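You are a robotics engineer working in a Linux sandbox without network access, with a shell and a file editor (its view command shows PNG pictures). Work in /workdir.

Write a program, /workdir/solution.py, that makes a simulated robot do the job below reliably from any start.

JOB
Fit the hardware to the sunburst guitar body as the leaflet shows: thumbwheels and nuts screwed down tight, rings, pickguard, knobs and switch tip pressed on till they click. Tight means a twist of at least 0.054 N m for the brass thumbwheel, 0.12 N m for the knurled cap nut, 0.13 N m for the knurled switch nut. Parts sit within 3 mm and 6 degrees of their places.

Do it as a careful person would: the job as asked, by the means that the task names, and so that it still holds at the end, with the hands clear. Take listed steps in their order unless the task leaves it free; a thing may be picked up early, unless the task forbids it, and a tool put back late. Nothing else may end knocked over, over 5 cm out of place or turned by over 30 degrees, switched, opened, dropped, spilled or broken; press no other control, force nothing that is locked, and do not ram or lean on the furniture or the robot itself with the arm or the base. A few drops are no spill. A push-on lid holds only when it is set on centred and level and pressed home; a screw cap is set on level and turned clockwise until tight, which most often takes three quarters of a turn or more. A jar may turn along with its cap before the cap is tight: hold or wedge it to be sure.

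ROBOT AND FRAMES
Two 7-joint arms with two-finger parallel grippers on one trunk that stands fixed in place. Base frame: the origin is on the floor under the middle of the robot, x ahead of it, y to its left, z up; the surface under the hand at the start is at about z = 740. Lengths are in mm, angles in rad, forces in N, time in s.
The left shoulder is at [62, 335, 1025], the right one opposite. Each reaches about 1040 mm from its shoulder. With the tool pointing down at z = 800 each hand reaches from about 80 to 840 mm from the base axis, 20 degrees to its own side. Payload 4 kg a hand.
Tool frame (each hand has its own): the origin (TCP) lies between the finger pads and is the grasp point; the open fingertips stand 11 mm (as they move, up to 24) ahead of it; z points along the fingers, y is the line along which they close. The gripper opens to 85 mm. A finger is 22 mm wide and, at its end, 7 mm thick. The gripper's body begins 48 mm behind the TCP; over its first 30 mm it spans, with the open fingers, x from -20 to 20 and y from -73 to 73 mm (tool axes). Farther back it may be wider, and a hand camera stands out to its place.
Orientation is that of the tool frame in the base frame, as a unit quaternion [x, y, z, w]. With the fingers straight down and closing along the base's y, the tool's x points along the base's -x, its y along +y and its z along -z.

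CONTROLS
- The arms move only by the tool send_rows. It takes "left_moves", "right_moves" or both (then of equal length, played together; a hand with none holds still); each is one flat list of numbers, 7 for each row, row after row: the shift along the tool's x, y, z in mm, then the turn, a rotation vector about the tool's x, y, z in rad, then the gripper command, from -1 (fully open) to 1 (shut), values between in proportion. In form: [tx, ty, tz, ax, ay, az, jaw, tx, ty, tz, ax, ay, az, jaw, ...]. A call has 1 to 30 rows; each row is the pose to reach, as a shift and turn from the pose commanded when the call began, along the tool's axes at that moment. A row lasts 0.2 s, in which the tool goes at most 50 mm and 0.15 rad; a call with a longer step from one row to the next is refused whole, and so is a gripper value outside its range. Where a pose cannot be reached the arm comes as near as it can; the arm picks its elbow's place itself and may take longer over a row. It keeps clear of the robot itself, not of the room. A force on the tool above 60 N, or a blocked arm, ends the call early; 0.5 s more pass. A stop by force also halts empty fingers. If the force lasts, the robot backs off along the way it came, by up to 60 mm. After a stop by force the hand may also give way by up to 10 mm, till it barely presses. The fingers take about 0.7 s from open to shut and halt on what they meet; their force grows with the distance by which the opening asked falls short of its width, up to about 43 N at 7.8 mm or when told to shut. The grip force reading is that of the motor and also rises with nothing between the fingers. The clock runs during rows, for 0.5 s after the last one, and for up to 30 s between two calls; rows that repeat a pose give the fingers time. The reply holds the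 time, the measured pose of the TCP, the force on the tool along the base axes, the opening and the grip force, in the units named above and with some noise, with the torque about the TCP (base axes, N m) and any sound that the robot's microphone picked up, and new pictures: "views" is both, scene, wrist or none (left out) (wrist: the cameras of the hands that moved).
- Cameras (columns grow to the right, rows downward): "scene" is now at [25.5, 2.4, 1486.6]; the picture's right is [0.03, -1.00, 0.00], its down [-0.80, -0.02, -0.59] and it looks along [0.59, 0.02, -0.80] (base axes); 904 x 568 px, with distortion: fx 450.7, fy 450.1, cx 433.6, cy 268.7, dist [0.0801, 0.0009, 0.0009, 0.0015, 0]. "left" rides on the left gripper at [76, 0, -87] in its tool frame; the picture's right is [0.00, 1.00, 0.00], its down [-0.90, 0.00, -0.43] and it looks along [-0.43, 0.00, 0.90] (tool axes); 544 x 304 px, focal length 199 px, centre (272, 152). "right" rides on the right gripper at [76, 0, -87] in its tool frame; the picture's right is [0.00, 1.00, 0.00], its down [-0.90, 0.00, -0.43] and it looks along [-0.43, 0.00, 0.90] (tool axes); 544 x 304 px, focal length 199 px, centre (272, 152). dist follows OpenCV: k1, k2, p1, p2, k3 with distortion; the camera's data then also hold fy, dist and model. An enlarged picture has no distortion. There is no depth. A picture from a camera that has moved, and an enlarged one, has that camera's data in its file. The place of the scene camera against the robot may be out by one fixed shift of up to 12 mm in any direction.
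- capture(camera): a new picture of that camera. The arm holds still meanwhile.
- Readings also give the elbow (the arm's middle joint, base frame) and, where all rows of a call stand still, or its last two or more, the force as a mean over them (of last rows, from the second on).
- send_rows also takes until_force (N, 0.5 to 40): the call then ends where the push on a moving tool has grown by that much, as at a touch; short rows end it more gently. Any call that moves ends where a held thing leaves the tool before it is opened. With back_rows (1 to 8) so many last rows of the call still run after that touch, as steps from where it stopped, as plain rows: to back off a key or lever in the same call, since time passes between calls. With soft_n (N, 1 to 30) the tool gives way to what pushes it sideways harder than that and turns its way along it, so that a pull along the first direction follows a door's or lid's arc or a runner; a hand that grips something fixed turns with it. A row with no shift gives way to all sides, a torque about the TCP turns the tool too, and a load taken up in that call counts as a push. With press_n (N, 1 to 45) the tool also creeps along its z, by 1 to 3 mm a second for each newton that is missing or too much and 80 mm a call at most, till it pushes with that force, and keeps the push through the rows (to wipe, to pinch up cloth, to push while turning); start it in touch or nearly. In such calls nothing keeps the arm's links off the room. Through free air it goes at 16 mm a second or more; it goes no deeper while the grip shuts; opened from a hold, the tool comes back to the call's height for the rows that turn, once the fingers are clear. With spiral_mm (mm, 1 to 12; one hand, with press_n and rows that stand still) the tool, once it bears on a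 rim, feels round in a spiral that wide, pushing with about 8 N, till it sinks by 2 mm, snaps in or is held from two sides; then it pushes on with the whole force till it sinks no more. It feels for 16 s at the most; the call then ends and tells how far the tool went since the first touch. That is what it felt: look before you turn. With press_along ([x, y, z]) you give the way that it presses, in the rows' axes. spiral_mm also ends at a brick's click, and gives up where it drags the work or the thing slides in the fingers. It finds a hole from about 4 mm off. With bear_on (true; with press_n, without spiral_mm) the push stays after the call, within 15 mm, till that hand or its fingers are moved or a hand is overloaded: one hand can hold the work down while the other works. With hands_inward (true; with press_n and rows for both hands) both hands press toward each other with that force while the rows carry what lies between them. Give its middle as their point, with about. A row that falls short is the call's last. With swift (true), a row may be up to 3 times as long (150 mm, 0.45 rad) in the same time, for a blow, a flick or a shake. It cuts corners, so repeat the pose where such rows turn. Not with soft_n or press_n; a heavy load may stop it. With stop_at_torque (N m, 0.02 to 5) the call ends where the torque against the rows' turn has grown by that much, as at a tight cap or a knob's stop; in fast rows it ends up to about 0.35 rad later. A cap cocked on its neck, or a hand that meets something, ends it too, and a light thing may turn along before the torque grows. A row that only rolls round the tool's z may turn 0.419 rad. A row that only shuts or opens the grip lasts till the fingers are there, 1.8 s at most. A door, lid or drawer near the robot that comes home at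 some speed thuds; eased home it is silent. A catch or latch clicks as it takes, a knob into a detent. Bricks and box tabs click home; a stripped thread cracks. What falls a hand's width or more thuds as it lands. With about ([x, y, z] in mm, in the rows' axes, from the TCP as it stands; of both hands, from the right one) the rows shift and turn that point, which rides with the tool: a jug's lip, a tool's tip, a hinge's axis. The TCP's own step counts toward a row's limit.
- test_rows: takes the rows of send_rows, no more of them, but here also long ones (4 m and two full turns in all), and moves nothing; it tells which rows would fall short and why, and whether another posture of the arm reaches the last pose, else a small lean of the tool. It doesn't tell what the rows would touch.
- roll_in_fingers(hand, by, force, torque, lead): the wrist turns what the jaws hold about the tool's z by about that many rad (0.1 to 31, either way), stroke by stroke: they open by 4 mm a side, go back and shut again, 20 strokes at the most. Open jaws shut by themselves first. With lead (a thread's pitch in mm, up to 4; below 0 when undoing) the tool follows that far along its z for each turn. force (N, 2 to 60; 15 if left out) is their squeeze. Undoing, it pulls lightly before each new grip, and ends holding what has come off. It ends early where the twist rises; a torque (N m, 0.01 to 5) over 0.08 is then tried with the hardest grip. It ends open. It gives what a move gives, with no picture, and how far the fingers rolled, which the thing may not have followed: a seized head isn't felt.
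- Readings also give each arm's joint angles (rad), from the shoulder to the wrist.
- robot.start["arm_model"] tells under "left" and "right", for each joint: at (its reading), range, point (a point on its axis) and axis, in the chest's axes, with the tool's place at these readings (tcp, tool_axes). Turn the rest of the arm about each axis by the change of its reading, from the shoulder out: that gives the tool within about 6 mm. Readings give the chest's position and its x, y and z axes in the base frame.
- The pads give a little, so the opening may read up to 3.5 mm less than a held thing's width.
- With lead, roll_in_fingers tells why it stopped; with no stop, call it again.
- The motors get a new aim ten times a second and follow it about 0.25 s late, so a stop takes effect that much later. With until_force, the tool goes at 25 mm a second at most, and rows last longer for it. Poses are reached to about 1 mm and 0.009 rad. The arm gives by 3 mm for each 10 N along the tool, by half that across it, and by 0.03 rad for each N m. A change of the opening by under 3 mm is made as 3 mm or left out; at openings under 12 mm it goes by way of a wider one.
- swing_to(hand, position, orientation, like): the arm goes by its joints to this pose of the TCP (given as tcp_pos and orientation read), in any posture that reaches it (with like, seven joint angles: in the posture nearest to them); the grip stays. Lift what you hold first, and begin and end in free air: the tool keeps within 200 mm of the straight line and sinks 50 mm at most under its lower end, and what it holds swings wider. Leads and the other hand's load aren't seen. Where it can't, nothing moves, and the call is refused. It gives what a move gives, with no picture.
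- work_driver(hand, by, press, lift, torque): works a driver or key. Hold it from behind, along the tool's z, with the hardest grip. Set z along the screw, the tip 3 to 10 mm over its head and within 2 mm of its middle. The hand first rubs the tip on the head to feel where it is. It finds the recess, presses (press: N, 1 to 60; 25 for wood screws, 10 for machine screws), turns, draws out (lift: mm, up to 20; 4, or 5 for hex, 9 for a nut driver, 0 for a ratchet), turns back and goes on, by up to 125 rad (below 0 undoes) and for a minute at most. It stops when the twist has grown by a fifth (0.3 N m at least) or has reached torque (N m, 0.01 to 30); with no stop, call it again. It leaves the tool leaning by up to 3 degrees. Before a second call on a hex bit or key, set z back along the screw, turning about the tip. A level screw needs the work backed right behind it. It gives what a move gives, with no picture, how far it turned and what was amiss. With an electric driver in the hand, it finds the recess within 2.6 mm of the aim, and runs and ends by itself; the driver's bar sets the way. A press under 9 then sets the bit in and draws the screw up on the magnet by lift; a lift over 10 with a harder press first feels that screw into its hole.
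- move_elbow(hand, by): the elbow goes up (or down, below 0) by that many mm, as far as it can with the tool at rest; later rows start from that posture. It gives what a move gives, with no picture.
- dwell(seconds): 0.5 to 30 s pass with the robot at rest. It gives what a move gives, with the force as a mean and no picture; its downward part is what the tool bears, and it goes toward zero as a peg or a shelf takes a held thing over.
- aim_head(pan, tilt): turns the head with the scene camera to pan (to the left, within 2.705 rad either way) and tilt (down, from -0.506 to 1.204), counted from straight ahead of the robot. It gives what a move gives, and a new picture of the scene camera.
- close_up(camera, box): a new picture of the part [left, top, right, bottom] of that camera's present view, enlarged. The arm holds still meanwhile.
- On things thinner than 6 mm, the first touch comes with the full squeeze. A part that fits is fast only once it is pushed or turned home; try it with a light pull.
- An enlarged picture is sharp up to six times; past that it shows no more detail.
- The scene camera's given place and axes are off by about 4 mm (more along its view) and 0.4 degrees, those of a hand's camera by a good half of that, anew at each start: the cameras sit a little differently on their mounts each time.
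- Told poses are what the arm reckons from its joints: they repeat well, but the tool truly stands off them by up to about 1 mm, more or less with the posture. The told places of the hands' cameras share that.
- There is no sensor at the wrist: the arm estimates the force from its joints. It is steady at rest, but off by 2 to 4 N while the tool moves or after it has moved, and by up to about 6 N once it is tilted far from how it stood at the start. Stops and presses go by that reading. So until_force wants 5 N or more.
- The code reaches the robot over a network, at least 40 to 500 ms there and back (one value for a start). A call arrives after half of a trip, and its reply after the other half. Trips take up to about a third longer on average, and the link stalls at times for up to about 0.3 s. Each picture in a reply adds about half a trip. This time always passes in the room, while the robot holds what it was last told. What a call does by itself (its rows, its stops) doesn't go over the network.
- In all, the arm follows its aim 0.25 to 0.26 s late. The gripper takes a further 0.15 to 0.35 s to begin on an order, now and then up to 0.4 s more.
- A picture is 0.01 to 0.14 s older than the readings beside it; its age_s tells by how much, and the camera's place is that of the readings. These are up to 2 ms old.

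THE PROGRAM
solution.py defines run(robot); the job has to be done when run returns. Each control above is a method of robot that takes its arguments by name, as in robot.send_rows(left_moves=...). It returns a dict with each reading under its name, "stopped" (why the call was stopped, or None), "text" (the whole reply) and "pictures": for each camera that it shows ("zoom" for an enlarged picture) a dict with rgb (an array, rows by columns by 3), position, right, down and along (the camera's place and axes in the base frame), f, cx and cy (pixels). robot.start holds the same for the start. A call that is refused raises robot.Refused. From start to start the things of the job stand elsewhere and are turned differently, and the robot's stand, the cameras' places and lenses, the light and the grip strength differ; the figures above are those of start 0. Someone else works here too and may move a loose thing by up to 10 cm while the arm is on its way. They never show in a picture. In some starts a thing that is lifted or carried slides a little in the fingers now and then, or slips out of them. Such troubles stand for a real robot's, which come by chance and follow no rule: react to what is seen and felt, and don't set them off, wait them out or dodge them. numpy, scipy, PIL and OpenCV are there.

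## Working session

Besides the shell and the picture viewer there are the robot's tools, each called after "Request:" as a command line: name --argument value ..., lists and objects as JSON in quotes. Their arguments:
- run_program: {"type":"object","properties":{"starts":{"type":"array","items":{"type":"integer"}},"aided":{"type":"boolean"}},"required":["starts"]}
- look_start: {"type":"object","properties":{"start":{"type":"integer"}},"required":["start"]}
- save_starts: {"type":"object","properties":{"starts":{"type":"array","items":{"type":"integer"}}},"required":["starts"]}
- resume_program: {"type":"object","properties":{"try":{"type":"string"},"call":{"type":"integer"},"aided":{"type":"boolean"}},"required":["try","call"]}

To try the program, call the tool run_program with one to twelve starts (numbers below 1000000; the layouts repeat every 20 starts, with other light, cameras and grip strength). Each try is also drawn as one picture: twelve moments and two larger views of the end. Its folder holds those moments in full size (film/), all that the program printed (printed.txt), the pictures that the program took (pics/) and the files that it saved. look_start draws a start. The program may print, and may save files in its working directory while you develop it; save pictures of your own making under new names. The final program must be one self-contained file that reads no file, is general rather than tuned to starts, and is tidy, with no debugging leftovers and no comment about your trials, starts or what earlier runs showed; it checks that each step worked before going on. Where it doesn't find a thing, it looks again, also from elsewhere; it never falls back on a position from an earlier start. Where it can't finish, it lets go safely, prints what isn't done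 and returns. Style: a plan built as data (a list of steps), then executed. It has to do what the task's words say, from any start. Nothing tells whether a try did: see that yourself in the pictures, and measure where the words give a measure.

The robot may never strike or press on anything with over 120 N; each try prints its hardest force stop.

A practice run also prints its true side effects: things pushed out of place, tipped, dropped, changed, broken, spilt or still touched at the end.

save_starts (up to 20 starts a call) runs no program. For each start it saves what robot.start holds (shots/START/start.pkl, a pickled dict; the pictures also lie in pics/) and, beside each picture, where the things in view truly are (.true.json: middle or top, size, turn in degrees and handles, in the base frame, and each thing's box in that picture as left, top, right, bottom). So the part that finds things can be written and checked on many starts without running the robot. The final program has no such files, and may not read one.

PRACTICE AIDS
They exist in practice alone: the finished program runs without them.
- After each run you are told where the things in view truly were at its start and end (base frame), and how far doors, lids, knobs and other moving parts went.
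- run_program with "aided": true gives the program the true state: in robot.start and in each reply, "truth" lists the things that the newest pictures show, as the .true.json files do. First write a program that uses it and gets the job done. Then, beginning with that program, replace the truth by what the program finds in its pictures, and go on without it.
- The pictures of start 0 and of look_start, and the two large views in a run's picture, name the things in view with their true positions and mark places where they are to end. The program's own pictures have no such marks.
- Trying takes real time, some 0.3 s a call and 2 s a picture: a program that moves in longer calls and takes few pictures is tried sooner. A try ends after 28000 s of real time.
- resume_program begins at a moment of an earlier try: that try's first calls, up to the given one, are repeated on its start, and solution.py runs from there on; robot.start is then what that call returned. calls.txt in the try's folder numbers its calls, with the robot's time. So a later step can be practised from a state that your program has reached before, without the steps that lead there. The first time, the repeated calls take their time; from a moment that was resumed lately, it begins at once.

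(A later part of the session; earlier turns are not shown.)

Request:
resume_program --try "026_start21" --call 410

```text
start 21: the program ran to its end; ended at 1130 s after 2 calls; force stops 0; side effects: none; picture: runs/027_start21/film.png
truly, at the start (base frame, mm): chrome pickup middle [486.0, 269.0, 760.0], turned -88.0 degrees; chrome pickup middle [488.0, 151.0, 760.0], turned 92.0 degrees; saddle bridge middle [651.0, -500.0, 755.0], turned -179.0 degrees; tailpiece bar middle [812.0, -436.0, 750.0], turned -103.0 degrees; switch washer middle [610.0, -425.0, 756.0], turned -90.0 degrees; pickup ring middle [624.0, 277.0, 752.0], turned 2.0 degrees; pickup ring middle [603.0, 182.0, 752.0], turned -88.0 degrees; black pickguard middle [713.0, 227.0, 757.0], turned -88.0 degrees; brass thumbwheel middle [550.0, -470.0, 757.0], turned -90.0 degrees; knurled cap nut middle [456.0, -420.0, 754.0], turned 160.0 degrees; brass thumbwheel middle [550.0, -415.0, 757.0], turned -90.0 degrees; knurled cap nut middle [576.0, -636.0, 746.0], turned 59.0 degrees; gold volume knob middle [499.0, -511.0, 756.0], turned -167.0 degrees; gold volume knob middle [713.0, -399.0, 756.0], turned 101.0 degrees; black tone knob middle [692.0, -582.0, 748.0], turned -67.0 degrees; knurled switch nut middle [610.0, -480.0, 758.0], turned -90.0 degrees
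truly, at the end (base frame, mm): chrome pickup middle [511.0, 193.0, 760.0], turned -94.0 degrees; chrome pickup middle [464.0, -325.0, 755.0], turned 179.0 degrees; saddle bridge middle [599.0, -50.0, 799.0], turned 91.0 degrees; tailpiece bar middle [598.0, -1.0, 793.0], turned -89.0 degrees; switch washer middle [610.0, -425.0, 756.0], turned -90.0 degrees; pickup ring middle [624.0, 277.0, 752.0], turned 2.0 degrees; pickup ring middle [603.0, 182.0, 752.0], turned -88.0 degrees; black pickguard middle [713.0, 227.0, 757.0], turned -88.0 degrees; brass thumbwheel middle [636.0, -50.0, 790.0], turned -34.0 degrees; knurled cap nut middle [557.0, -1.0, 805.0], turned -137.0 degrees; brass thumbwheel middle [562.0, -51.0, 790.0], turned -74.0 degrees; knurled cap nut middle [639.0, 1.0, 805.0], turned 102.0 degrees; gold volume knob middle [499.0, -511.0, 756.0], turned -167.0 degrees; gold volume knob middle [713.0, -399.0, 756.0], turned 101.0 degrees; black tone knob middle [692.0, -582.0, 748.0], turned -67.0 degrees; knurled switch nut middle [610.0, -480.0, 758.0], turned -90.0 degrees
start [ 464.8 -274.3  867.1] [ 0.98  1.11  1.67  1.93  2.04 -1.5  -2.55] [ 283.1  -20.8 1205. ] axis [-0.01  0.   -1.  ] None
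['stopped', 'text', 't', 'left_tcp_pos', 'left_orientation', 'left_ft_force', 'left_ft_torque', 'left_gripper_width', 'left_finger_force', 'left_joint angles', 'left_elbow', 'right_tcp_pos', 'right_orientation', 'right_ft_force', 'right_ft_torque', 'right_gripper_width', 'right_finger_force', 'right_joint angles', 'right_elbow', 'chest position', 'chest axes', 'head pan, tilt', '2.84 times; it has an f, cx and cy of its own', 'arm_model']
elbow 2.3s [ 464.9 -274.4  867.2] [ 0.75  0.6   0.91  1.92  2.55 -0.93 -3.05] [ 241.  -171.  1370.1] axis [-0.  0. -1.] None
t: 1128.8
left_tcp_pos: [379.9, 519.3, 1051.3]
left_orientation: [0.872, 0.489, 0.0, 0.0]
left_ft_force: [0.4, -0.5, 0.8]
left_ft_torque: [-0.02, 0.15, 0.01]
left_gripper_width: 85.3
left_finger_force: 0.0
left_joint angles: [-0.768, 0.175, -0.274, 1.656, 0.049, 1.316, -0.538]
left_elbow: [107.3, 38
elbow 0.9s [ 464.8 -274.3  867.1] [ 0.75  0.6   0.92  1.92  2.55 -0.93 -3.05] [ 241.  -171.  1370.1] axis [-0.01  0.   -1.  ] None
t: 1129.7
left_tcp_pos: [379.9, 519.3, 1051.4]
left_orientation: [0.872, 0.489, 0.0, 0.0]
left_ft_force: [0.1, -0.5, 0.7]
left_ft_torque: [-0.05, 0.14, -0.01]
left_gripper_width: 85.3
left_finger_force: 0.0
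left_joint angles: [-0.768, 0.175, -0.274, 1.656, 0.049, 1.316, -0.538]
left_elbow: [107.3, 3
```

```bash
cd /workdir/dev; wc -l src/*.py; cat src/00_head.py src/60_arm.py
```

```text
   93 src/00_head.py
   68 src/10_view.py
  176 src/20_fit.py
  107 src/30_parts.py
   74 src/40_locate.py
  191 src/50_survey.py
  220 src/60_arm.py
  133 src/70_grasp.py
  167 src/80_cell.py
  403 src/90_job.py
 1632 total
"""Fit the hardware to the guitar body in the leaflet's order.

PLAN lists the steps as data, and Job carries them out one by one. For each step it finds the part with the scene
camera, measures it with a hand camera, picks it up, lines it up with its seat by sight, and screws or presses it home.
A step counts as done once the part is seen in its place and has resisted a twist or clicked, as its kind asks.

Lengths are in mm and angles in rad; a pose is a 4 x 4 matrix. Shapes are those of the parts and of the furniture;
where the body and the parts lie is taken from the pictures.
"""
import re
from collections import Counter, namedtuple
from functools import lru_cache
from itertools import product, takewhile

import cv2
import numpy as np
from scipy.optimize import least_squares
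from scipy.spatial.transform import Rotation

UP = np.array([0.0, 0.0, 1.0])
TABLE = 740.0


# ---------------------------------------------------------------- geometry

def unit(v):
    v = np.asarray(v, float)
    return v / (np.linalg.norm(v, axis=-1, keepdims=True) + 1e-12)


def dot(a, b):
    return (a * b).sum(-1)


def square(v, axis):
    """The direction nearest to v that is square to the axis."""
    return unit(v - axis * dot(v, axis)[..., None])


def frame(shift=(0, 0, 0), turn=(0, 0, 0)):
    """A 4 x 4 pose from a shift and a rotation vector."""
    pose = np.eye(4)
    pose[:3, :3] = cv2.Rodrigues(np.array(turn, float))[0]
    pose[:3, 3] = shift
    return pose


def spin(angle):
    return frame(turn=(0, 0, angle))


def moved(pose, shift):
    return frame(shift) @ pose


def carry(pose, points):
    return np.asarray(points, float) @ pose[:3, :3].T + pose[:3, 3]


def inverse(pose):
    return np.linalg.inv(pose)


def turn_of(pose):
    return Rotation.from_matrix(pose[:3, :3]).as_rotvec()


def tilt_of(pose):
    return float(np.arccos(np.clip(pose[2, 2], -1, 1)))


def levelled(pose, height):
    """The pose stood level at a height."""
    return frame((*pose[:2, 3], height), (0, 0, np.arctan2(pose[1, 0], pose[0, 0])))


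def gap(a, b):
    """Distance and angle between two poses."""
    return np.linalg.norm(a[:3, 3] - b[:3, 3]), np.linalg.norm(turn_of(inverse(a) @ b))


def toward(a, b, share):
    """The pose that share of the way from a to b."""
    step = inverse(a) @ b
    return a @ frame(share * step[:3, 3], share * turn_of(step))


def hull(points):
    """The convex outline of points as seen from above."""
    return cv2.convexHull(points[:, :2].astype(np.float32))[:, 0]


POINT_DOWN = frame(turn=(np.pi, 0, 0))


# ---------------------------------------------------------------- the gripper's shape

def fingertips(opening):
    """How far the fingertips stand ahead of the TCP."""
    return np.sqrt(57.5 ** 2 - (opening / 2 - 5.5) ** 2) - 33


def block(*ranges, spacing=25):
    marks = [np.linspace(a, b, int(np.ceil(abs(b - a) / spacing)) + 1) for a, b in ranges]
    return np.stack(np.meshgrid(*marks), -1).reshape(-1, 3)


HOUSING = np.vstack([
    block((-22, 22), (-75, 75), (-48, -73)), block((56, 104), (-32, 32), (-80, -124)),
    block((-58, -34), (-36, 36), (-86, -132)), block((30, 72), (-50, 50), (-132, -168)),
    [(50 * np.cos(a), 50 * np.sin(a), z) for a in np.arange(10) * np.pi / 5 for z in range(-110, -360, -45)]])


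@lru_cache(maxsize=None)
def gripper_points(opening, play=0.0):
    """Points on the gripper in its tool frame, with room for each finger to open by play."""
    return np.vstack([HOUSING, [(x, side * (opening / 2 + share * (thick + play)), fingertips(opening) - back)
                                for back, thick in ((0, 7.5), (6, 13), (20, 13), (39, 32)) for side in (-1, 1)
                                for share in (0, 0.33, 0.67, 1) for x in np.linspace(-11, 11, 5)]])


def lifted(tools, height):
    """Tool poses drawn back upward, in the plane of the pads."""
    tools = np.array(tools)
    tools[..., :3, 3] += height * square(UP, tools[..., :3, 1])
    return tools


def clearance(poses, points, relief):
    """How far the points stay above the relief at each of the poses, given in the bench's frame."""
    poses = np.asarray(poses, np.float32)
    spots = points.astype(np.float32) @ np.swapaxes(poses[..., :3, :3], -1, -2) + poses[..., None, :3, 3]
    return (spots[..., 2] - read_chart(relief, spots)).min(-1)


# ---------------------------------------------------------------- the arms

class Trouble(Exception):
    """Something went otherwise than planned."""


UPPER_ARM, FOREARM, HAND = 421.0, 314.0, 310.0
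SPANS = np.array([270.0, 720.0])
ROLL = 2.6
WIDE_OPEN = 85.0
EASY_POSTURE = (-0.5, 0.16, 0.0, 1.67, 0.0, 1.31)

Load = namedtuple("Load", "kind pose width")


class Link:
    """The robot, with its latest readings and the sounds heard so far."""

    def __init__(self, robot):
        self.robot, self.state, self.sounds = robot, robot.start, []

    def call(self, control, **arguments):
        try:
            reply = getattr(self.robot, control)(**arguments)
        except self.robot.Refused as refusal:
            raise Trouble(f"{control} was refused: {refusal}") from refusal
        self.state = {**self.state, **reply}
        self.sounds += re.findall(r"heard: (.*)", reply["text"])
        return reply

    def close_up(self, camera, box):
        return self.call("close_up", camera=camera, box=box)["pictures"]["zoom"]


class Arm:
    """One arm with its gripper and camera. Its roll is the last joint's angle, zero with the camera outward."""

    def __init__(self, link, name):
        self.link, self.name = link, name
        self.side = 1 if name == "left" else -1
        self.shoulder = np.add(link.state["chest position"], link.state["arm_model"][name]["point"][1])
        self.lens = View(link.state["pictures"][name], self.pose)
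        self.eye = inverse(self.pose) @ self.lens.told
        self.mount = np.eye(4)
        self.opening = WIDE_OPEN
        self.load = None

    def reading(self, key):
        return self.link.state[f"{self.name}_{key}"]

    @property
    def pose(self):
        return frame(self.reading("tcp_pos"), Rotation.from_quat(self.reading("orientation")).as_rotvec())

    @property
    def roll_now(self):
        joint = -self.side * self.reading("joint angles")[6]
        return joint + (self.roll(self.pose) - joint + np.pi) % (2 * np.pi) - np.pi

    def forearm(self, position, axis):
        """The span from shoulder to wrist, and the way the forearm points with the elbow up."""
        out = position - HAND * axis - self.shoulder
        span = np.linalg.norm(out, axis=-1)
        cos = np.clip((span ** 2 + FOREARM ** 2 - UPPER_ARM ** 2) / (2 * span * FOREARM), -1, 1)[..., None]
        return span, cos * unit(out) - np.sqrt(1 - cos ** 2) * square(UP, unit(out))

    def roll(self, poses):
        x, axis = poses[..., :3, 0], poses[..., :3, 2]
        ahead = square(self.forearm(poses[..., :3, 3], axis)[1], axis)
        return np.arctan2(dot(np.cross(x, ahead), axis), dot(x, ahead))

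    def strain(self, poses):
        """How awkward tool poses are for this arm; infinite beyond its joints' range or near the other shoulder."""
        position, axis, roll = poses[..., :3, 3], poses[..., :3, 2], self.roll(poses)
        span, forearm = self.forearm(position, axis)
        wrist = position - HAND * axis
        usable = ((span > SPANS[0] - 1) & (span < SPANS[1] + 1) & (np.abs(roll) < ROLL)
                  & (dot(forearm, axis) > -0.35) & (dot(axis, square(-UP, forearm)) > 0.2)
                  & ((wrist[..., 0] > 185) | (self.side * wrist[..., 1] > -200)))
        lean = np.arccos(np.clip(-axis[..., 2], -1, 1))
        cost = 0.6 * lean + 0.35 * lean ** 2 + np.maximum(span - 690, 0) / 200 + 0.015 * np.abs(roll - self.roll_now)
        return np.where(usable, cost, np.inf)

    def posed(self, position, roll, axis=-UP):
        """The tool's pose at a position, pointing as nearly along the axis as the arm's span allows."""
        out = position - self.shoulder
        far = np.linalg.norm(out)
        limits = np.arccos(np.clip((far ** 2 + HAND ** 2 - SPANS ** 2) / (2 * far * HAND), -1, 1))
        angle = np.clip(np.arccos(dot(axis, out) / far), *limits)
        axis = np.cos(angle) * unit(out) + np.sin(angle) * square(axis, unit(out))
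        ahead = square(self.forearm(position, axis)[1], axis)
        x = np.cos(roll) * ahead + np.sin(roll) * np.cross(ahead, axis)
        return np.r_[np.c_[x, np.cross(axis, x), axis, position], [[0, 0, 0, 1]]]

    def eased(self, pose):
        return self.posed(pose[:3, 3], np.clip(self.roll(pose), -ROLL - 0.2, ROLL + 0.2), pose[:3, 2])

    def path(self, stops):
        """Poses a row apart along straight lines through the stops."""
        poses, last = [self.pose], np.r_[self.pose[:3, 3], self.pose[:3, 2], self.roll_now]
        for stop in stops:
            first, last = last, np.r_[stop[:3, 3], stop[:3, 2], self.roll(stop)]
            fine = poses[-1:] + [self.posed(w[:3], w[6], unit(w[3:6])) for w in np.linspace(first, last, 25)[1:]]
            rows = np.r_[0, np.cumsum([max(d / 42, t / 0.13, 1e-6) for d, t in map(gap, fine, fine[1:])])]
            marks = np.interp(np.linspace(0, rows[-1], int(rows[-1]) + 2)[1:-1], rows, range(len(fine)))
            poses += [toward(fine[int(mark)], fine[int(mark) + 1], mark % 1) for mark in marks] + fine[-1:]
        return poses[1:]

    def send(self, steps, **options):
        """Play rows of (shift, turn) in the tool's axes. Tells whether a harmless stop ended them early.

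        A seventh number in a row sets the fingers' opening from there on.
        """
        rows = []
        for step in steps:
            self.opening = step[6] if len(step) > 6 else self.opening
            rows += [float(v) for v in (*step[:6], 1 - 2 * self.opening / WIDE_OPEN)]
        stopped = self.link.call("send_rows", **{f"{self.name}_moves": rows}, **options)["stopped"]
        lost_touch = "left the tool" in (stopped or "")
        if self.load and (lost_touch or self.reading("gripper_width") < self.load.width - 6):
            name, self.load = self.load.kind.name, None
            raise Trouble(f"the {name} slipped from the fingers")
        if stopped and not options and not lost_touch:
            raise Trouble(stopped)
        return bool(stopped)

    def play(self, poses, **options):
        return self.send([(*step[:3, 3], *turn_of(step)) for step in inverse(self.pose) @ np.array(poses)], **options)

    def follow(self, poses):
        """Go along a path through free air and come to rest at its end."""
        poses = poses + poses[-1:] * 2
        for first in range(0, len(poses), 23):
            leg = poses[first:first + 23]
            self.play(leg)
            if gap(self.pose, leg[-1])[0] > 15:
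                raise Trouble(f"the {self.name} arm fell short")

    def line(self, goal, pace, **options):
        """Go straight to a pose near by, at about pace mm a row."""
        distance, angle = gap(self.pose, goal)
        count = min(28, int(max(distance / pace, angle / 0.06)) + 1)
        step = inverse(self.pose) @ goal
        shares = np.r_[np.arange(1, count + 1) / count, 1, 1]
        return self.send(shares[:, None] * np.r_[step[:3, 3], turn_of(step)], **options)

    def creep_to(self, goal, rises):
        """Come down to just over a pose in stages, taking out most of the joints' sideways error at each."""
        self.line(moved(goal, rises[0] * UP), 10)
        for rise in rises[1:]:
            error = (self.pose - goal)[:3, 3] * [1, 1, 0]
            self.line(moved(goal, rise * UP + 0.35 * error), 3)

    def rise(self, height):
        goal = self.eased(lifted(self.pose, height))
        if self.line(goal, 8):
            self.line(goal, 8)

    def unwind(self):
        """Bring the joints back to their easy posture, with the tool ending where it is."""
        if np.abs(np.subtract(self.reading("joint angles")[:6], EASY_POSTURE)).max() > 0.8:
            self.link.call("swing_to", hand=self.name, position=list(self.reading("tcp_pos")),
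                           orientation=list(self.reading("orientation")),
                           like=[*EASY_POSTURE, float(-self.side * self.roll_now)])

    def pulls_free(self):
        """Try with a light pull whether what the hand holds comes along."""
        start = self.pose
        return not self.line(moved(start, 14 * UP), 2.5, until_force=12) or gap(self.pose, start)[0] > 8

    def jaws(self, opening):
        self.send([(0, 0, 0, 0, 0, 0, opening)])

    def picture(self, points, margin):
        """A close-up of the points from the hand's camera."""
        box = self.lens.box_round(carry(inverse(self.pose @ self.eye), points), margin)
        picture = self.link.close_up(self.name, box)
        return View(picture, self.pose, self.mount)
```

```bash
cd /workdir/dev; cat src/70_grasp.py src/80_cell.py; cat s_post.py; cat build.sh
```

```text
# ---------------------------------------------------------------- choosing grips

ACROSS = spin(np.pi / 2) @ POINT_DOWN
PITCHES = np.radians([0, *(sign * a for a in (6, 12, 18, 25, 35, 45, 55, 65, 78, 90) for sign in (-1, 1))])
CORNER_PITCHES = {0.54: 1.8, 0.66: 1.35, 0.79: 1.0, 0.91: 0.9}  # with what they cost
PLAYS = {4.5: 0.0, 2.2: 0.3}  # room beside a part for each open finger, with what it costs
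PAD_INSET = 1.8  # the pads begin this far behind the fingertips
PARTING = 2.5
HOVER = 45.0
DROP = 3.0  # how far the fingertips may stand out under a part that is laid down

# A hold is a pair of faces on a part, either side of the x of its middle. The fingers may go depth under that middle.
Hold = namedtuple("Hold", "middle width tall depth reach cost")
LESSER_HOLDS = {BRIDGE: [Hold(frame((0, 0, 11.1)), 5.3, 4.2, 1.9, 10, 0.3)],
                RING: [Hold(frame((21.6, 0, 4)), 3.75, 8, np.inf, 10, 0.3)]}

Grip = namedtuple("Grip", "cost arm grasp width play pick goal")
NO_GRIP = Grip(np.inf, *[None] * 6)


def holds(kind, upset):
    reach = 40 if kind in (TAIL, BRIDGE) else 20
    main = Hold(frame((0, 0, kind.waist.mean())), kind.width, np.ptp(kind.waist), np.inf, reach, 0)
    flat_sides = Hold(frame((0, 0, kind.height / 2), (0, np.pi / 2, 0)), kind.height, kind.width, np.inf, 20, 0)
    return [main, *([flat_sides] * (not kind.round) if upset else LESSER_HOLDS.get(kind, []))]


@lru_cache(maxsize=None)
def grasps(kind, upset):
    """The ways to hold a part: costs, widths and tool poses in its frame; then costs and poses for each sideways lean.

    A long part may be taken with the tool leaning sideways, as it rights itself between the pads.
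    An upset part is approached from all round.
    """
    sides = [np.eye(4)] if len(kind.turns) > 1 else [np.eye(4), spin(np.pi)]
    leans = np.array([0] if kind.round else [0, -0.1, 0.1, -0.2, 0.2, -0.3, 0.3])
    pitches = np.radians(np.arange(-180, 180, 10)) if upset else PITCHES
    ways = []
    for hold in holds(kind, upset):
        tip, level = fingertips(hold.width), hold.tall / 2
        rolls = hold.middle @ np.array([frame(turn=(0, lean, 0)) for lean in leans]) @ inverse(hold.middle)
        heights = np.linspace(-level - 6, level, 120)
        alongs = [0] if kind.round else range(-hold.reach, hold.reach + 1, 20 if upset else 10)
        asides = np.linspace(-10, 10, 5 if upset else 9) if kind.round or upset else [0]
        depths = level - 0.25 + np.arange(-12, 12, 2 if upset else 0.75)
        for pitch, along, aside, depth, side in product(pitches, alongs, asides, depths[abs(depths - 1) < 8], sides):
            grasp = frame((0, along, 0), (pitch, 0, 0)) @ ACROSS @ frame((aside, 0, depth - tip)) @ side
            x, _, z = carry(inverse(grasp), (0, along, 0) + heights[:, None] * UP).T
            held = ((np.abs(x) < 10.8) & (z < tip - PAD_INSET)) * (hold.tall + 6) / len(heights)
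            cover, deep = (held[heights >= -level - beyond].sum() for beyond in (0, 1))
            if cover > 0.7 and -carry(grasp, [(-11, 0, tip), (11, 0, tip)])[:, 2].min() < hold.depth:
                cost = (hold.cost + 2 / min(deep, 10) - 2 / min(hold.tall + 1, 10) + 0.2 * abs(np.sin(pitch))
                        + 0.002 * aside ** 2 + 0.3 * (abs(aside) > 8) + 0.012 * abs(along) + 0.003 * abs(depth))
                both_hold = np.abs(leans) * hold.width / 2 <= max(held.sum() - 1, 0)
                grasp = hold.middle @ grasp
                ways.append((cost, hold.width, grasp, np.where(both_hold, 2 * np.abs(leans), np.inf), rolls @ grasp))
    if kind.height < PAD_INSET:  # so thin a part comes off a floor only between the pads' lowest corners
        for sign, (pitch, cost) in product((-1, 1), CORNER_PITCHES.items()):
            corner = frame((11 * sign, 0, -fingertips(kind.width)))
            grasp = frame((0, 1.2 * sign, 0.5), (sign * pitch, 0, 0)) @ ACROSS @ corner
            ways.append((cost, kind.width, grasp, [0], [grasp]))
    return tuple(np.array(column) for column in zip(*ways))


def crowding(poses, points, reliefs):
    """What it costs that the gripper comes near things at these poses; infinite where it would touch them."""
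    close, roomy = (clearance(poses, points, relief) for relief in reliefs)
    free = (close > 0.2) & (clearance(lifted(poses, HOVER), points, reliefs[0]) > 3)
    return np.where(free, 0.06 * np.maximum(2.5 - close, 0) ** 2 + 0.2 * (roomy < 0), np.inf)


def likeness(poses, other):
    """Which of the tool poses are much the same as the other."""
    near = np.linalg.norm(poses[..., :3, 3] - other[:3, 3], axis=-1) < 12
    return near & ((poses[..., :3, :3] * other[:3, :3]).sum((-1, -2)) > 2.9)


def best_grip(part, goals, penalties, arms, bench, reliefs, failed, limit, upset):
    """The easiest way for one hand to take a part to one of the goals. Picks like the failed ones cost more."""
    costs, widths, ways, extras, leaned = grasps(part.kind, upset)
    picks = np.concatenate([part.pose @ turn @ leaned for turn in part.kind.turns], 1)
    places = goals @ ways[:, None]
    extras = np.tile(extras, len(part.kind.turns)) + sum(0.4 * likeness(picks, pick) for pick in failed)
    best = NO_GRIP._replace(cost=limit)
    for arm in arms:
        taking, leaving = arm.strain(bench @ picks) + extras, arm.strain(bench @ places) + penalties
        bounds = costs + taking.min(1) + leaving.min(1)
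        for i in np.argsort(bounds):
            if bounds[i] >= best.cost:
                break
            take, leave = np.array([costs[i] + taking[i] + extra for extra in PLAYS.values()]), leaving[i]
            for row, play in zip(take, PLAYS):
                hopeful = row + leave.min() < best.cost
                row[hopeful] += crowding(picks[i, hopeful], gripper_points(widths[i], play), reliefs)
                row[~hopeful] = np.inf
            hopeful = take.min() + leave < best.cost
            leave[hopeful] += crowding(places[i, hopeful], gripper_points(widths[i], PARTING), reliefs)
            if take.min() + leave.min() < best.cost:
                row, column = np.unravel_index(take.argmin(), take.shape)
                best = Grip(take.min() + leave.min(), arm, ways[i], widths[i], list(PLAYS)[row], picks[i, column],
                            goals[leave.argmin()])
    return best if best.arm else NO_GRIP


def stages(kind, arms, bench, relief, upset):
    """Level poses on free, flat spots near to both arms, where a part can be laid down and taken anew."""
    spots = carry(bench, np.dstack([CHART, 0 * relief]))
    far = np.max([np.linalg.norm(spots - arm.shoulder, axis=2) for arm in arms], 0) / 100
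    busy = (relief > ON_BOARD) | ~patch(np.add(BENCH, (45 * upset, 0)))
    for heading in [0] if kind.round else np.arange(8 // len(kind.turns)) * np.pi / 4:
        for level in (ON_MAT, ON_BOARD):
            flat = cv2.erode(np.float32(relief == level), np.ones((7, 7)))
            score, place, _ = best_match(200 * flat - far, 50 * busy, [stencil(kind.footprint(spin(heading)), 28)])
            if score > 185:
                yield frame((*place, level), (0, 0, heading))


def tumbles(kind, stage):
    """Poses on an edge from which a part falls onto the stage, or at least onto a side, with their penalties."""
    poses, penalties = [stage], [0.0]
    for bearing in np.arange(0, 6.2, np.pi / (6 if kind.round else 2)):
        way = spin(bearing)[:3, 0]
        extent = (kind.shell @ way).max()
        critical = 0.85 * np.arctan(extent / kind.waist.mean()) * (extent < kind.width)
        for tilt in np.radians(np.arange(10, 91, 8)):
            pose = stage @ frame(extent * way, tilt * np.cross(UP, way)) @ frame(-extent * way)
            for turn in [spin(bearing + k * np.pi / 2) for k in (-1, 1)] if kind.round else [np.eye(4)]:
                poses.append(pose @ turn)
                penalties.append(2 * tilt + 2 * (tilt > critical))
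    upright = [stage @ turn for turn in kind.turns[1:]]
    return np.array(upright + poses), np.r_[np.zeros(len(upright)), penalties]


# ---------------------------------------------------------------- moving and looking round the bench

class Cell:
    """Both arms at the bench, with what is known of the things on it.

    The poses of the body and of loose parts are in the bench's frame, those of fitted parts in the body's.
    """

    def __init__(self, robot):
        self.link = Link(robot)
        self.arms = [Arm(self.link, "left"), Arm(self.link, "right")]
        self.scene = View(robot.start["pictures"]["scene"])
        self.bench = self.bench_in_scene = self.earlier_views = self.busy_arm = None
        self.body = np.eye(4)
        self.boards, self.loose, self.fitted, self.on_rests = [], [], [], []

    @property
    def floors(self):
        return relief_of(self.boards, 0, self.body)

    def fitted_blocks(self, body):
        return [(kind.footprint(body @ pose), kind.levels(pose)[1], 0.5) for kind, pose in self.fitted]

    def reliefs(self, margins=(1.5, 5)):
        """The heights of all things on the bench, grown by a close and by a roomy margin."""
        blocks = self.boards + self.fitted_blocks(self.body)
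        blocks += [(shifted(np.add(box(1.5, 1.5), place), self.body), edges[:, 2].max(), 1)
                   for place, edges in UPRIGHTS.items()]
        blocks += [(kind.footprint(pose), kind.levels(pose)[1] + 5, 2.5) for kind, pose in self.loose]
        blocks += [(kind.footprint(pose), kind.levels(pose)[0], 1) for kind, pose in self.on_rests]
        return [relief_of(blocks, grow, self.body) for grow in margins]

    def landmarks(self):
        """The edges that show on the body as far as it is fitted, in its own frame."""
        edges = np.vstack([BODY_EDGES, *(posed_edges(kind.edges, pose) for kind, pose in self.fitted)])
        return edges[edges[:, 2] > read_chart(relief_of(self.fitted_blocks(np.eye(4))), edges) - 0.3]

    def headroom(self, arm, poses, relief):
        points = gripper_points(arm.opening)
        if arm.load:
            points = np.vstack([points, carry(arm.load.pose, arm.load.kind.shell[::3])])
        return clearance(inverse(self.bench) @ np.array(poses), points, relief)

    def take_over(self, arm):
        """Make this the one arm at work."""
        if self.busy_arm not in (None, arm):
            self.park(self.busy_arm)
        self.busy_arm = arm

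    def travel(self, arm, goal):
        """Go to a pose, straight if the way is free, else higher up and farther from the leaflet."""
        self.take_over(arm)
        reliefs = self.reliefs()

        def aside(pose, height, limit):
            x, y, z = carry(inverse(self.bench), pose[:3, 3])
            return arm.posed(carry(self.bench, (min(x, limit), y, max(z, height))), arm.roll(pose), pose[:3, 2])

        if self.headroom(arm, [goal], reliefs[0])[0] < 1:
            raise Trouble(f"no room for the {arm.name} hand")
        for detour in [None, (120, np.inf), (120, 90), (200, 90), (120, 20), (260, 20)]:
            poses = arm.path([aside(end, *detour) for end in (arm.pose, goal) if detour] + [goal])
            rooms = [self.headroom(arm, [arm.pose, *poses], relief) for relief in reliefs]
            if all(room.min() > min(12, room[0], room[-1]) - 1 for room in rooms):
                return arm.follow(poses)
        raise Trouble(f"no free way for the {arm.name} arm")

    def park(self, arm):
        goal = arm.posed(np.array([380.0, 520 * arm.side, 1050]), np.clip(arm.roll_now, -2.3, 2.3))
        if self.bench is None:
            arm.follow(arm.path([goal]))
        else:
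            self.travel(arm, goal)
        arm.unwind()
        self.busy_arm = None

    def handiest(self, pose):
        """The arm that has to lean least to point down at a pose; the one at work if there is little in it."""
        above = carry(self.bench, pose[:3, 3] + 30 * UP)
        return min(self.arms, key=lambda arm: tilt_of(arm.posed(above, 0) @ POINT_DOWN)
                   + np.linalg.norm(above - arm.shoulder) / 1e5 - 0.01 * (arm is self.busy_arm))

    def viewpoints(self, arm, place, anew=False):
        """Two tool poses that show a place from either side; anew, from other sides."""
        relief = self.reliefs()[1]
        roll, apart = (arm.roll_now - np.copysign(1.6, arm.roll_now), 75) if anew else (arm.roll_now, 45)
        ways = product((0, 0.25, 0.5, 0.8), np.arange(8) * np.pi / 4, np.linspace(-2.4, 2.4, 13), (110, 170))
        for lean, bearing, turn, back in sorted(ways, key=lambda w: w[0] + 0.1 * abs(w[2] - roll) + w[3] / 150):
            axis = arm.posed(place + 100 * UP, turn, unit(lean * spin(bearing)[:3, 0] - UP))[:3, 2]
            centre = arm.posed(place - back * axis, turn, axis)
            stops = np.array([arm.eased(centre @ frame((-15, y, 0))) for y in (-apart, apart)])
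            sight = np.vstack([np.linspace(place, carry(stop, CAMERA_AT), 30)[2:] for stop in stops])
            if (np.isfinite(arm.strain(stops)).all() and self.headroom(arm, stops, relief).min() > 12
                    and clearance(inverse(self.bench), sight, FURNITURE) > 0):
                return list(stops)
        raise Trouble("no room to look")

    def look(self, arm, points, margin, anew=False):
        """Two close-ups of points on the bench, taken with the empty hand."""
        points = carry(self.bench, points)
        if arm.opening < WIDE_OPEN:
            arm.jaws(WIDE_OPEN)
        return self.pictures_from(arm, self.viewpoints(arm, points.mean(0), anew), points, margin)

    def pictures_from(self, arm, stops, points, margin):
        views = []
        for stop in sorted(stops, key=lambda stop: gap(stop, arm.pose)[0]):
            self.travel(arm, stop)
            views.append(arm.picture(points, margin))
        return views

    def scene_views(self):
        """The left and the right half of the bench from the scene camera, with the arms out of the way."""
        if self.busy_arm:
            self.park(self.busy_arm)
        seen = inverse(self.scene.camera) @ self.bench_in_scene
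        halves = [carry(seen, block((-190, 300), ys, (0, 40))) for ys in ((0, 540), (-560, 0))]
        return [View(self.link.close_up("scene", self.scene.box_round(half, 55))) for half in halves]

    def hand_views(self):
        """The left and the right half of the bench from the hands' cameras."""
        views = []
        for arm in self.arms:
            above = arm.posed(carry(self.bench, (70, 290 * arm.side, 380)), 0)
            views += self.pictures_from(arm, [above], carry(self.bench, [(70, 290 * arm.side, 0)]), 1000)
        return views

    def find_body(self):
        """Find the body with the scene camera, turning the head if need be."""
        for aim in [None, (0.0, 0.9), (0.3, 0.8), (-0.3, 0.8)]:
            if aim:
                self.scene = View(self.link.call("aim_head", pan=aim[0], tilt=aim[1])["pictures"]["scene"])
            whole = View(self.link.close_up("scene", [0, 0, *self.scene.rgb.shape[1::-1]]))
            self.bench_in_scene = rough = spot_body(whole)
            self.earlier_views = self.scene_views()
            guesses = [moved(rough, rise * UP) @ spin(turn) for rise in (-12, -4, 4, 12) for turn in (-0.05, 0, 0.05)]
            self.bench_in_scene, support = search(BODY_EDGES, self.earlier_views, guesses, lattice(36, 1.5), 1.3,
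                                                  [3, 3, 6, 0.007, 0.007, 0.02], keep=4)
            if support > 0.55:
                self.bench = levelled(self.bench_in_scene, TABLE)
                self.boards = spot_boards(self.earlier_views, self.bench_in_scene)
                return
        raise Trouble("the guitar body was not found")

    def calibrate(self, arm):
        """Measure how the hand's camera sits, and where exactly the body lies."""
        for x in (-20, -45, 5):
            spots = [(x - 15, 140, FACE), (x, 30, FACE), (x + 25, -70, FACE)][::arm.side]
            views = []
            for spot, roll in zip(carry(self.bench, spots), np.copysign(1, arm.roll_now) * np.array([2.4, 0.3, -1.8])):
                views += self.pictures_from(arm, [arm.posed(spot + 75 * UP, roll)], spot[None], 105)
            mount, bench, support = calibrate(views, self.bench)
            if support > 0.6:
                arm.mount, self.bench = mount, bench
                return
        raise Trouble(f"the {arm.name} hand's camera does not make out the body")

    def follow_body(self):
        """Measure anew where the body lies, as the work may have dragged it over its mat."""
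        marks = self.landmarks()
        views = self.look(self.handiest(self.body), carry(self.body, marks[:, :3]), 10)
        guesses = [self.bench @ self.body @ spin(turn) for turn in np.arange(-0.08, 0.09, 0.01)]
        pose, support = search(marks, views, guesses, lattice(20, 1.2), 0.9, [2, 2, 1, 1e-4, 1e-4, 0.01], keep=3)
        if support > 0.45:
            self.body = levelled(inverse(self.bench) @ pose, 0)
def run(robot):
    link = Link(robot); link.state = {**robot.start}
    def show(tag, r=None):
        s = link.state; print(tag, np.array(s['right_tcp_pos']), np.array(s['right_joint angles']), np.array(s['right_elbow']), 'axis', Rotation.from_quat(s['right_orientation']).as_matrix()[:, 2], (r or {}).get('stopped'))
    show('start'); print([k for k in robot.start if k not in ('pictures',)][:40])
    D.log = open('log.txt', 'w')
    for by in (400, 400):
        try:
            t = link.state['t']; r = link.call('move_elbow', hand='right', by=by); show('elbow %.1fs' % (link.state['t'] - t), r); print(r['text'][:300])
        except Trouble as e: print(e)
#!/bin/bash
# build.sh [setup.py]: dev build with tail; without argument the final build
cd /workdir/dev
if [ -n "$1" ]; then cat src/*.py tail.py $1 > ../solution.py; else cat src/*.py > ../solution.py; fi
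python3 -m py_compile ../solution.py && wc -l ../solution.py; rm -rf ../__pycache__
```

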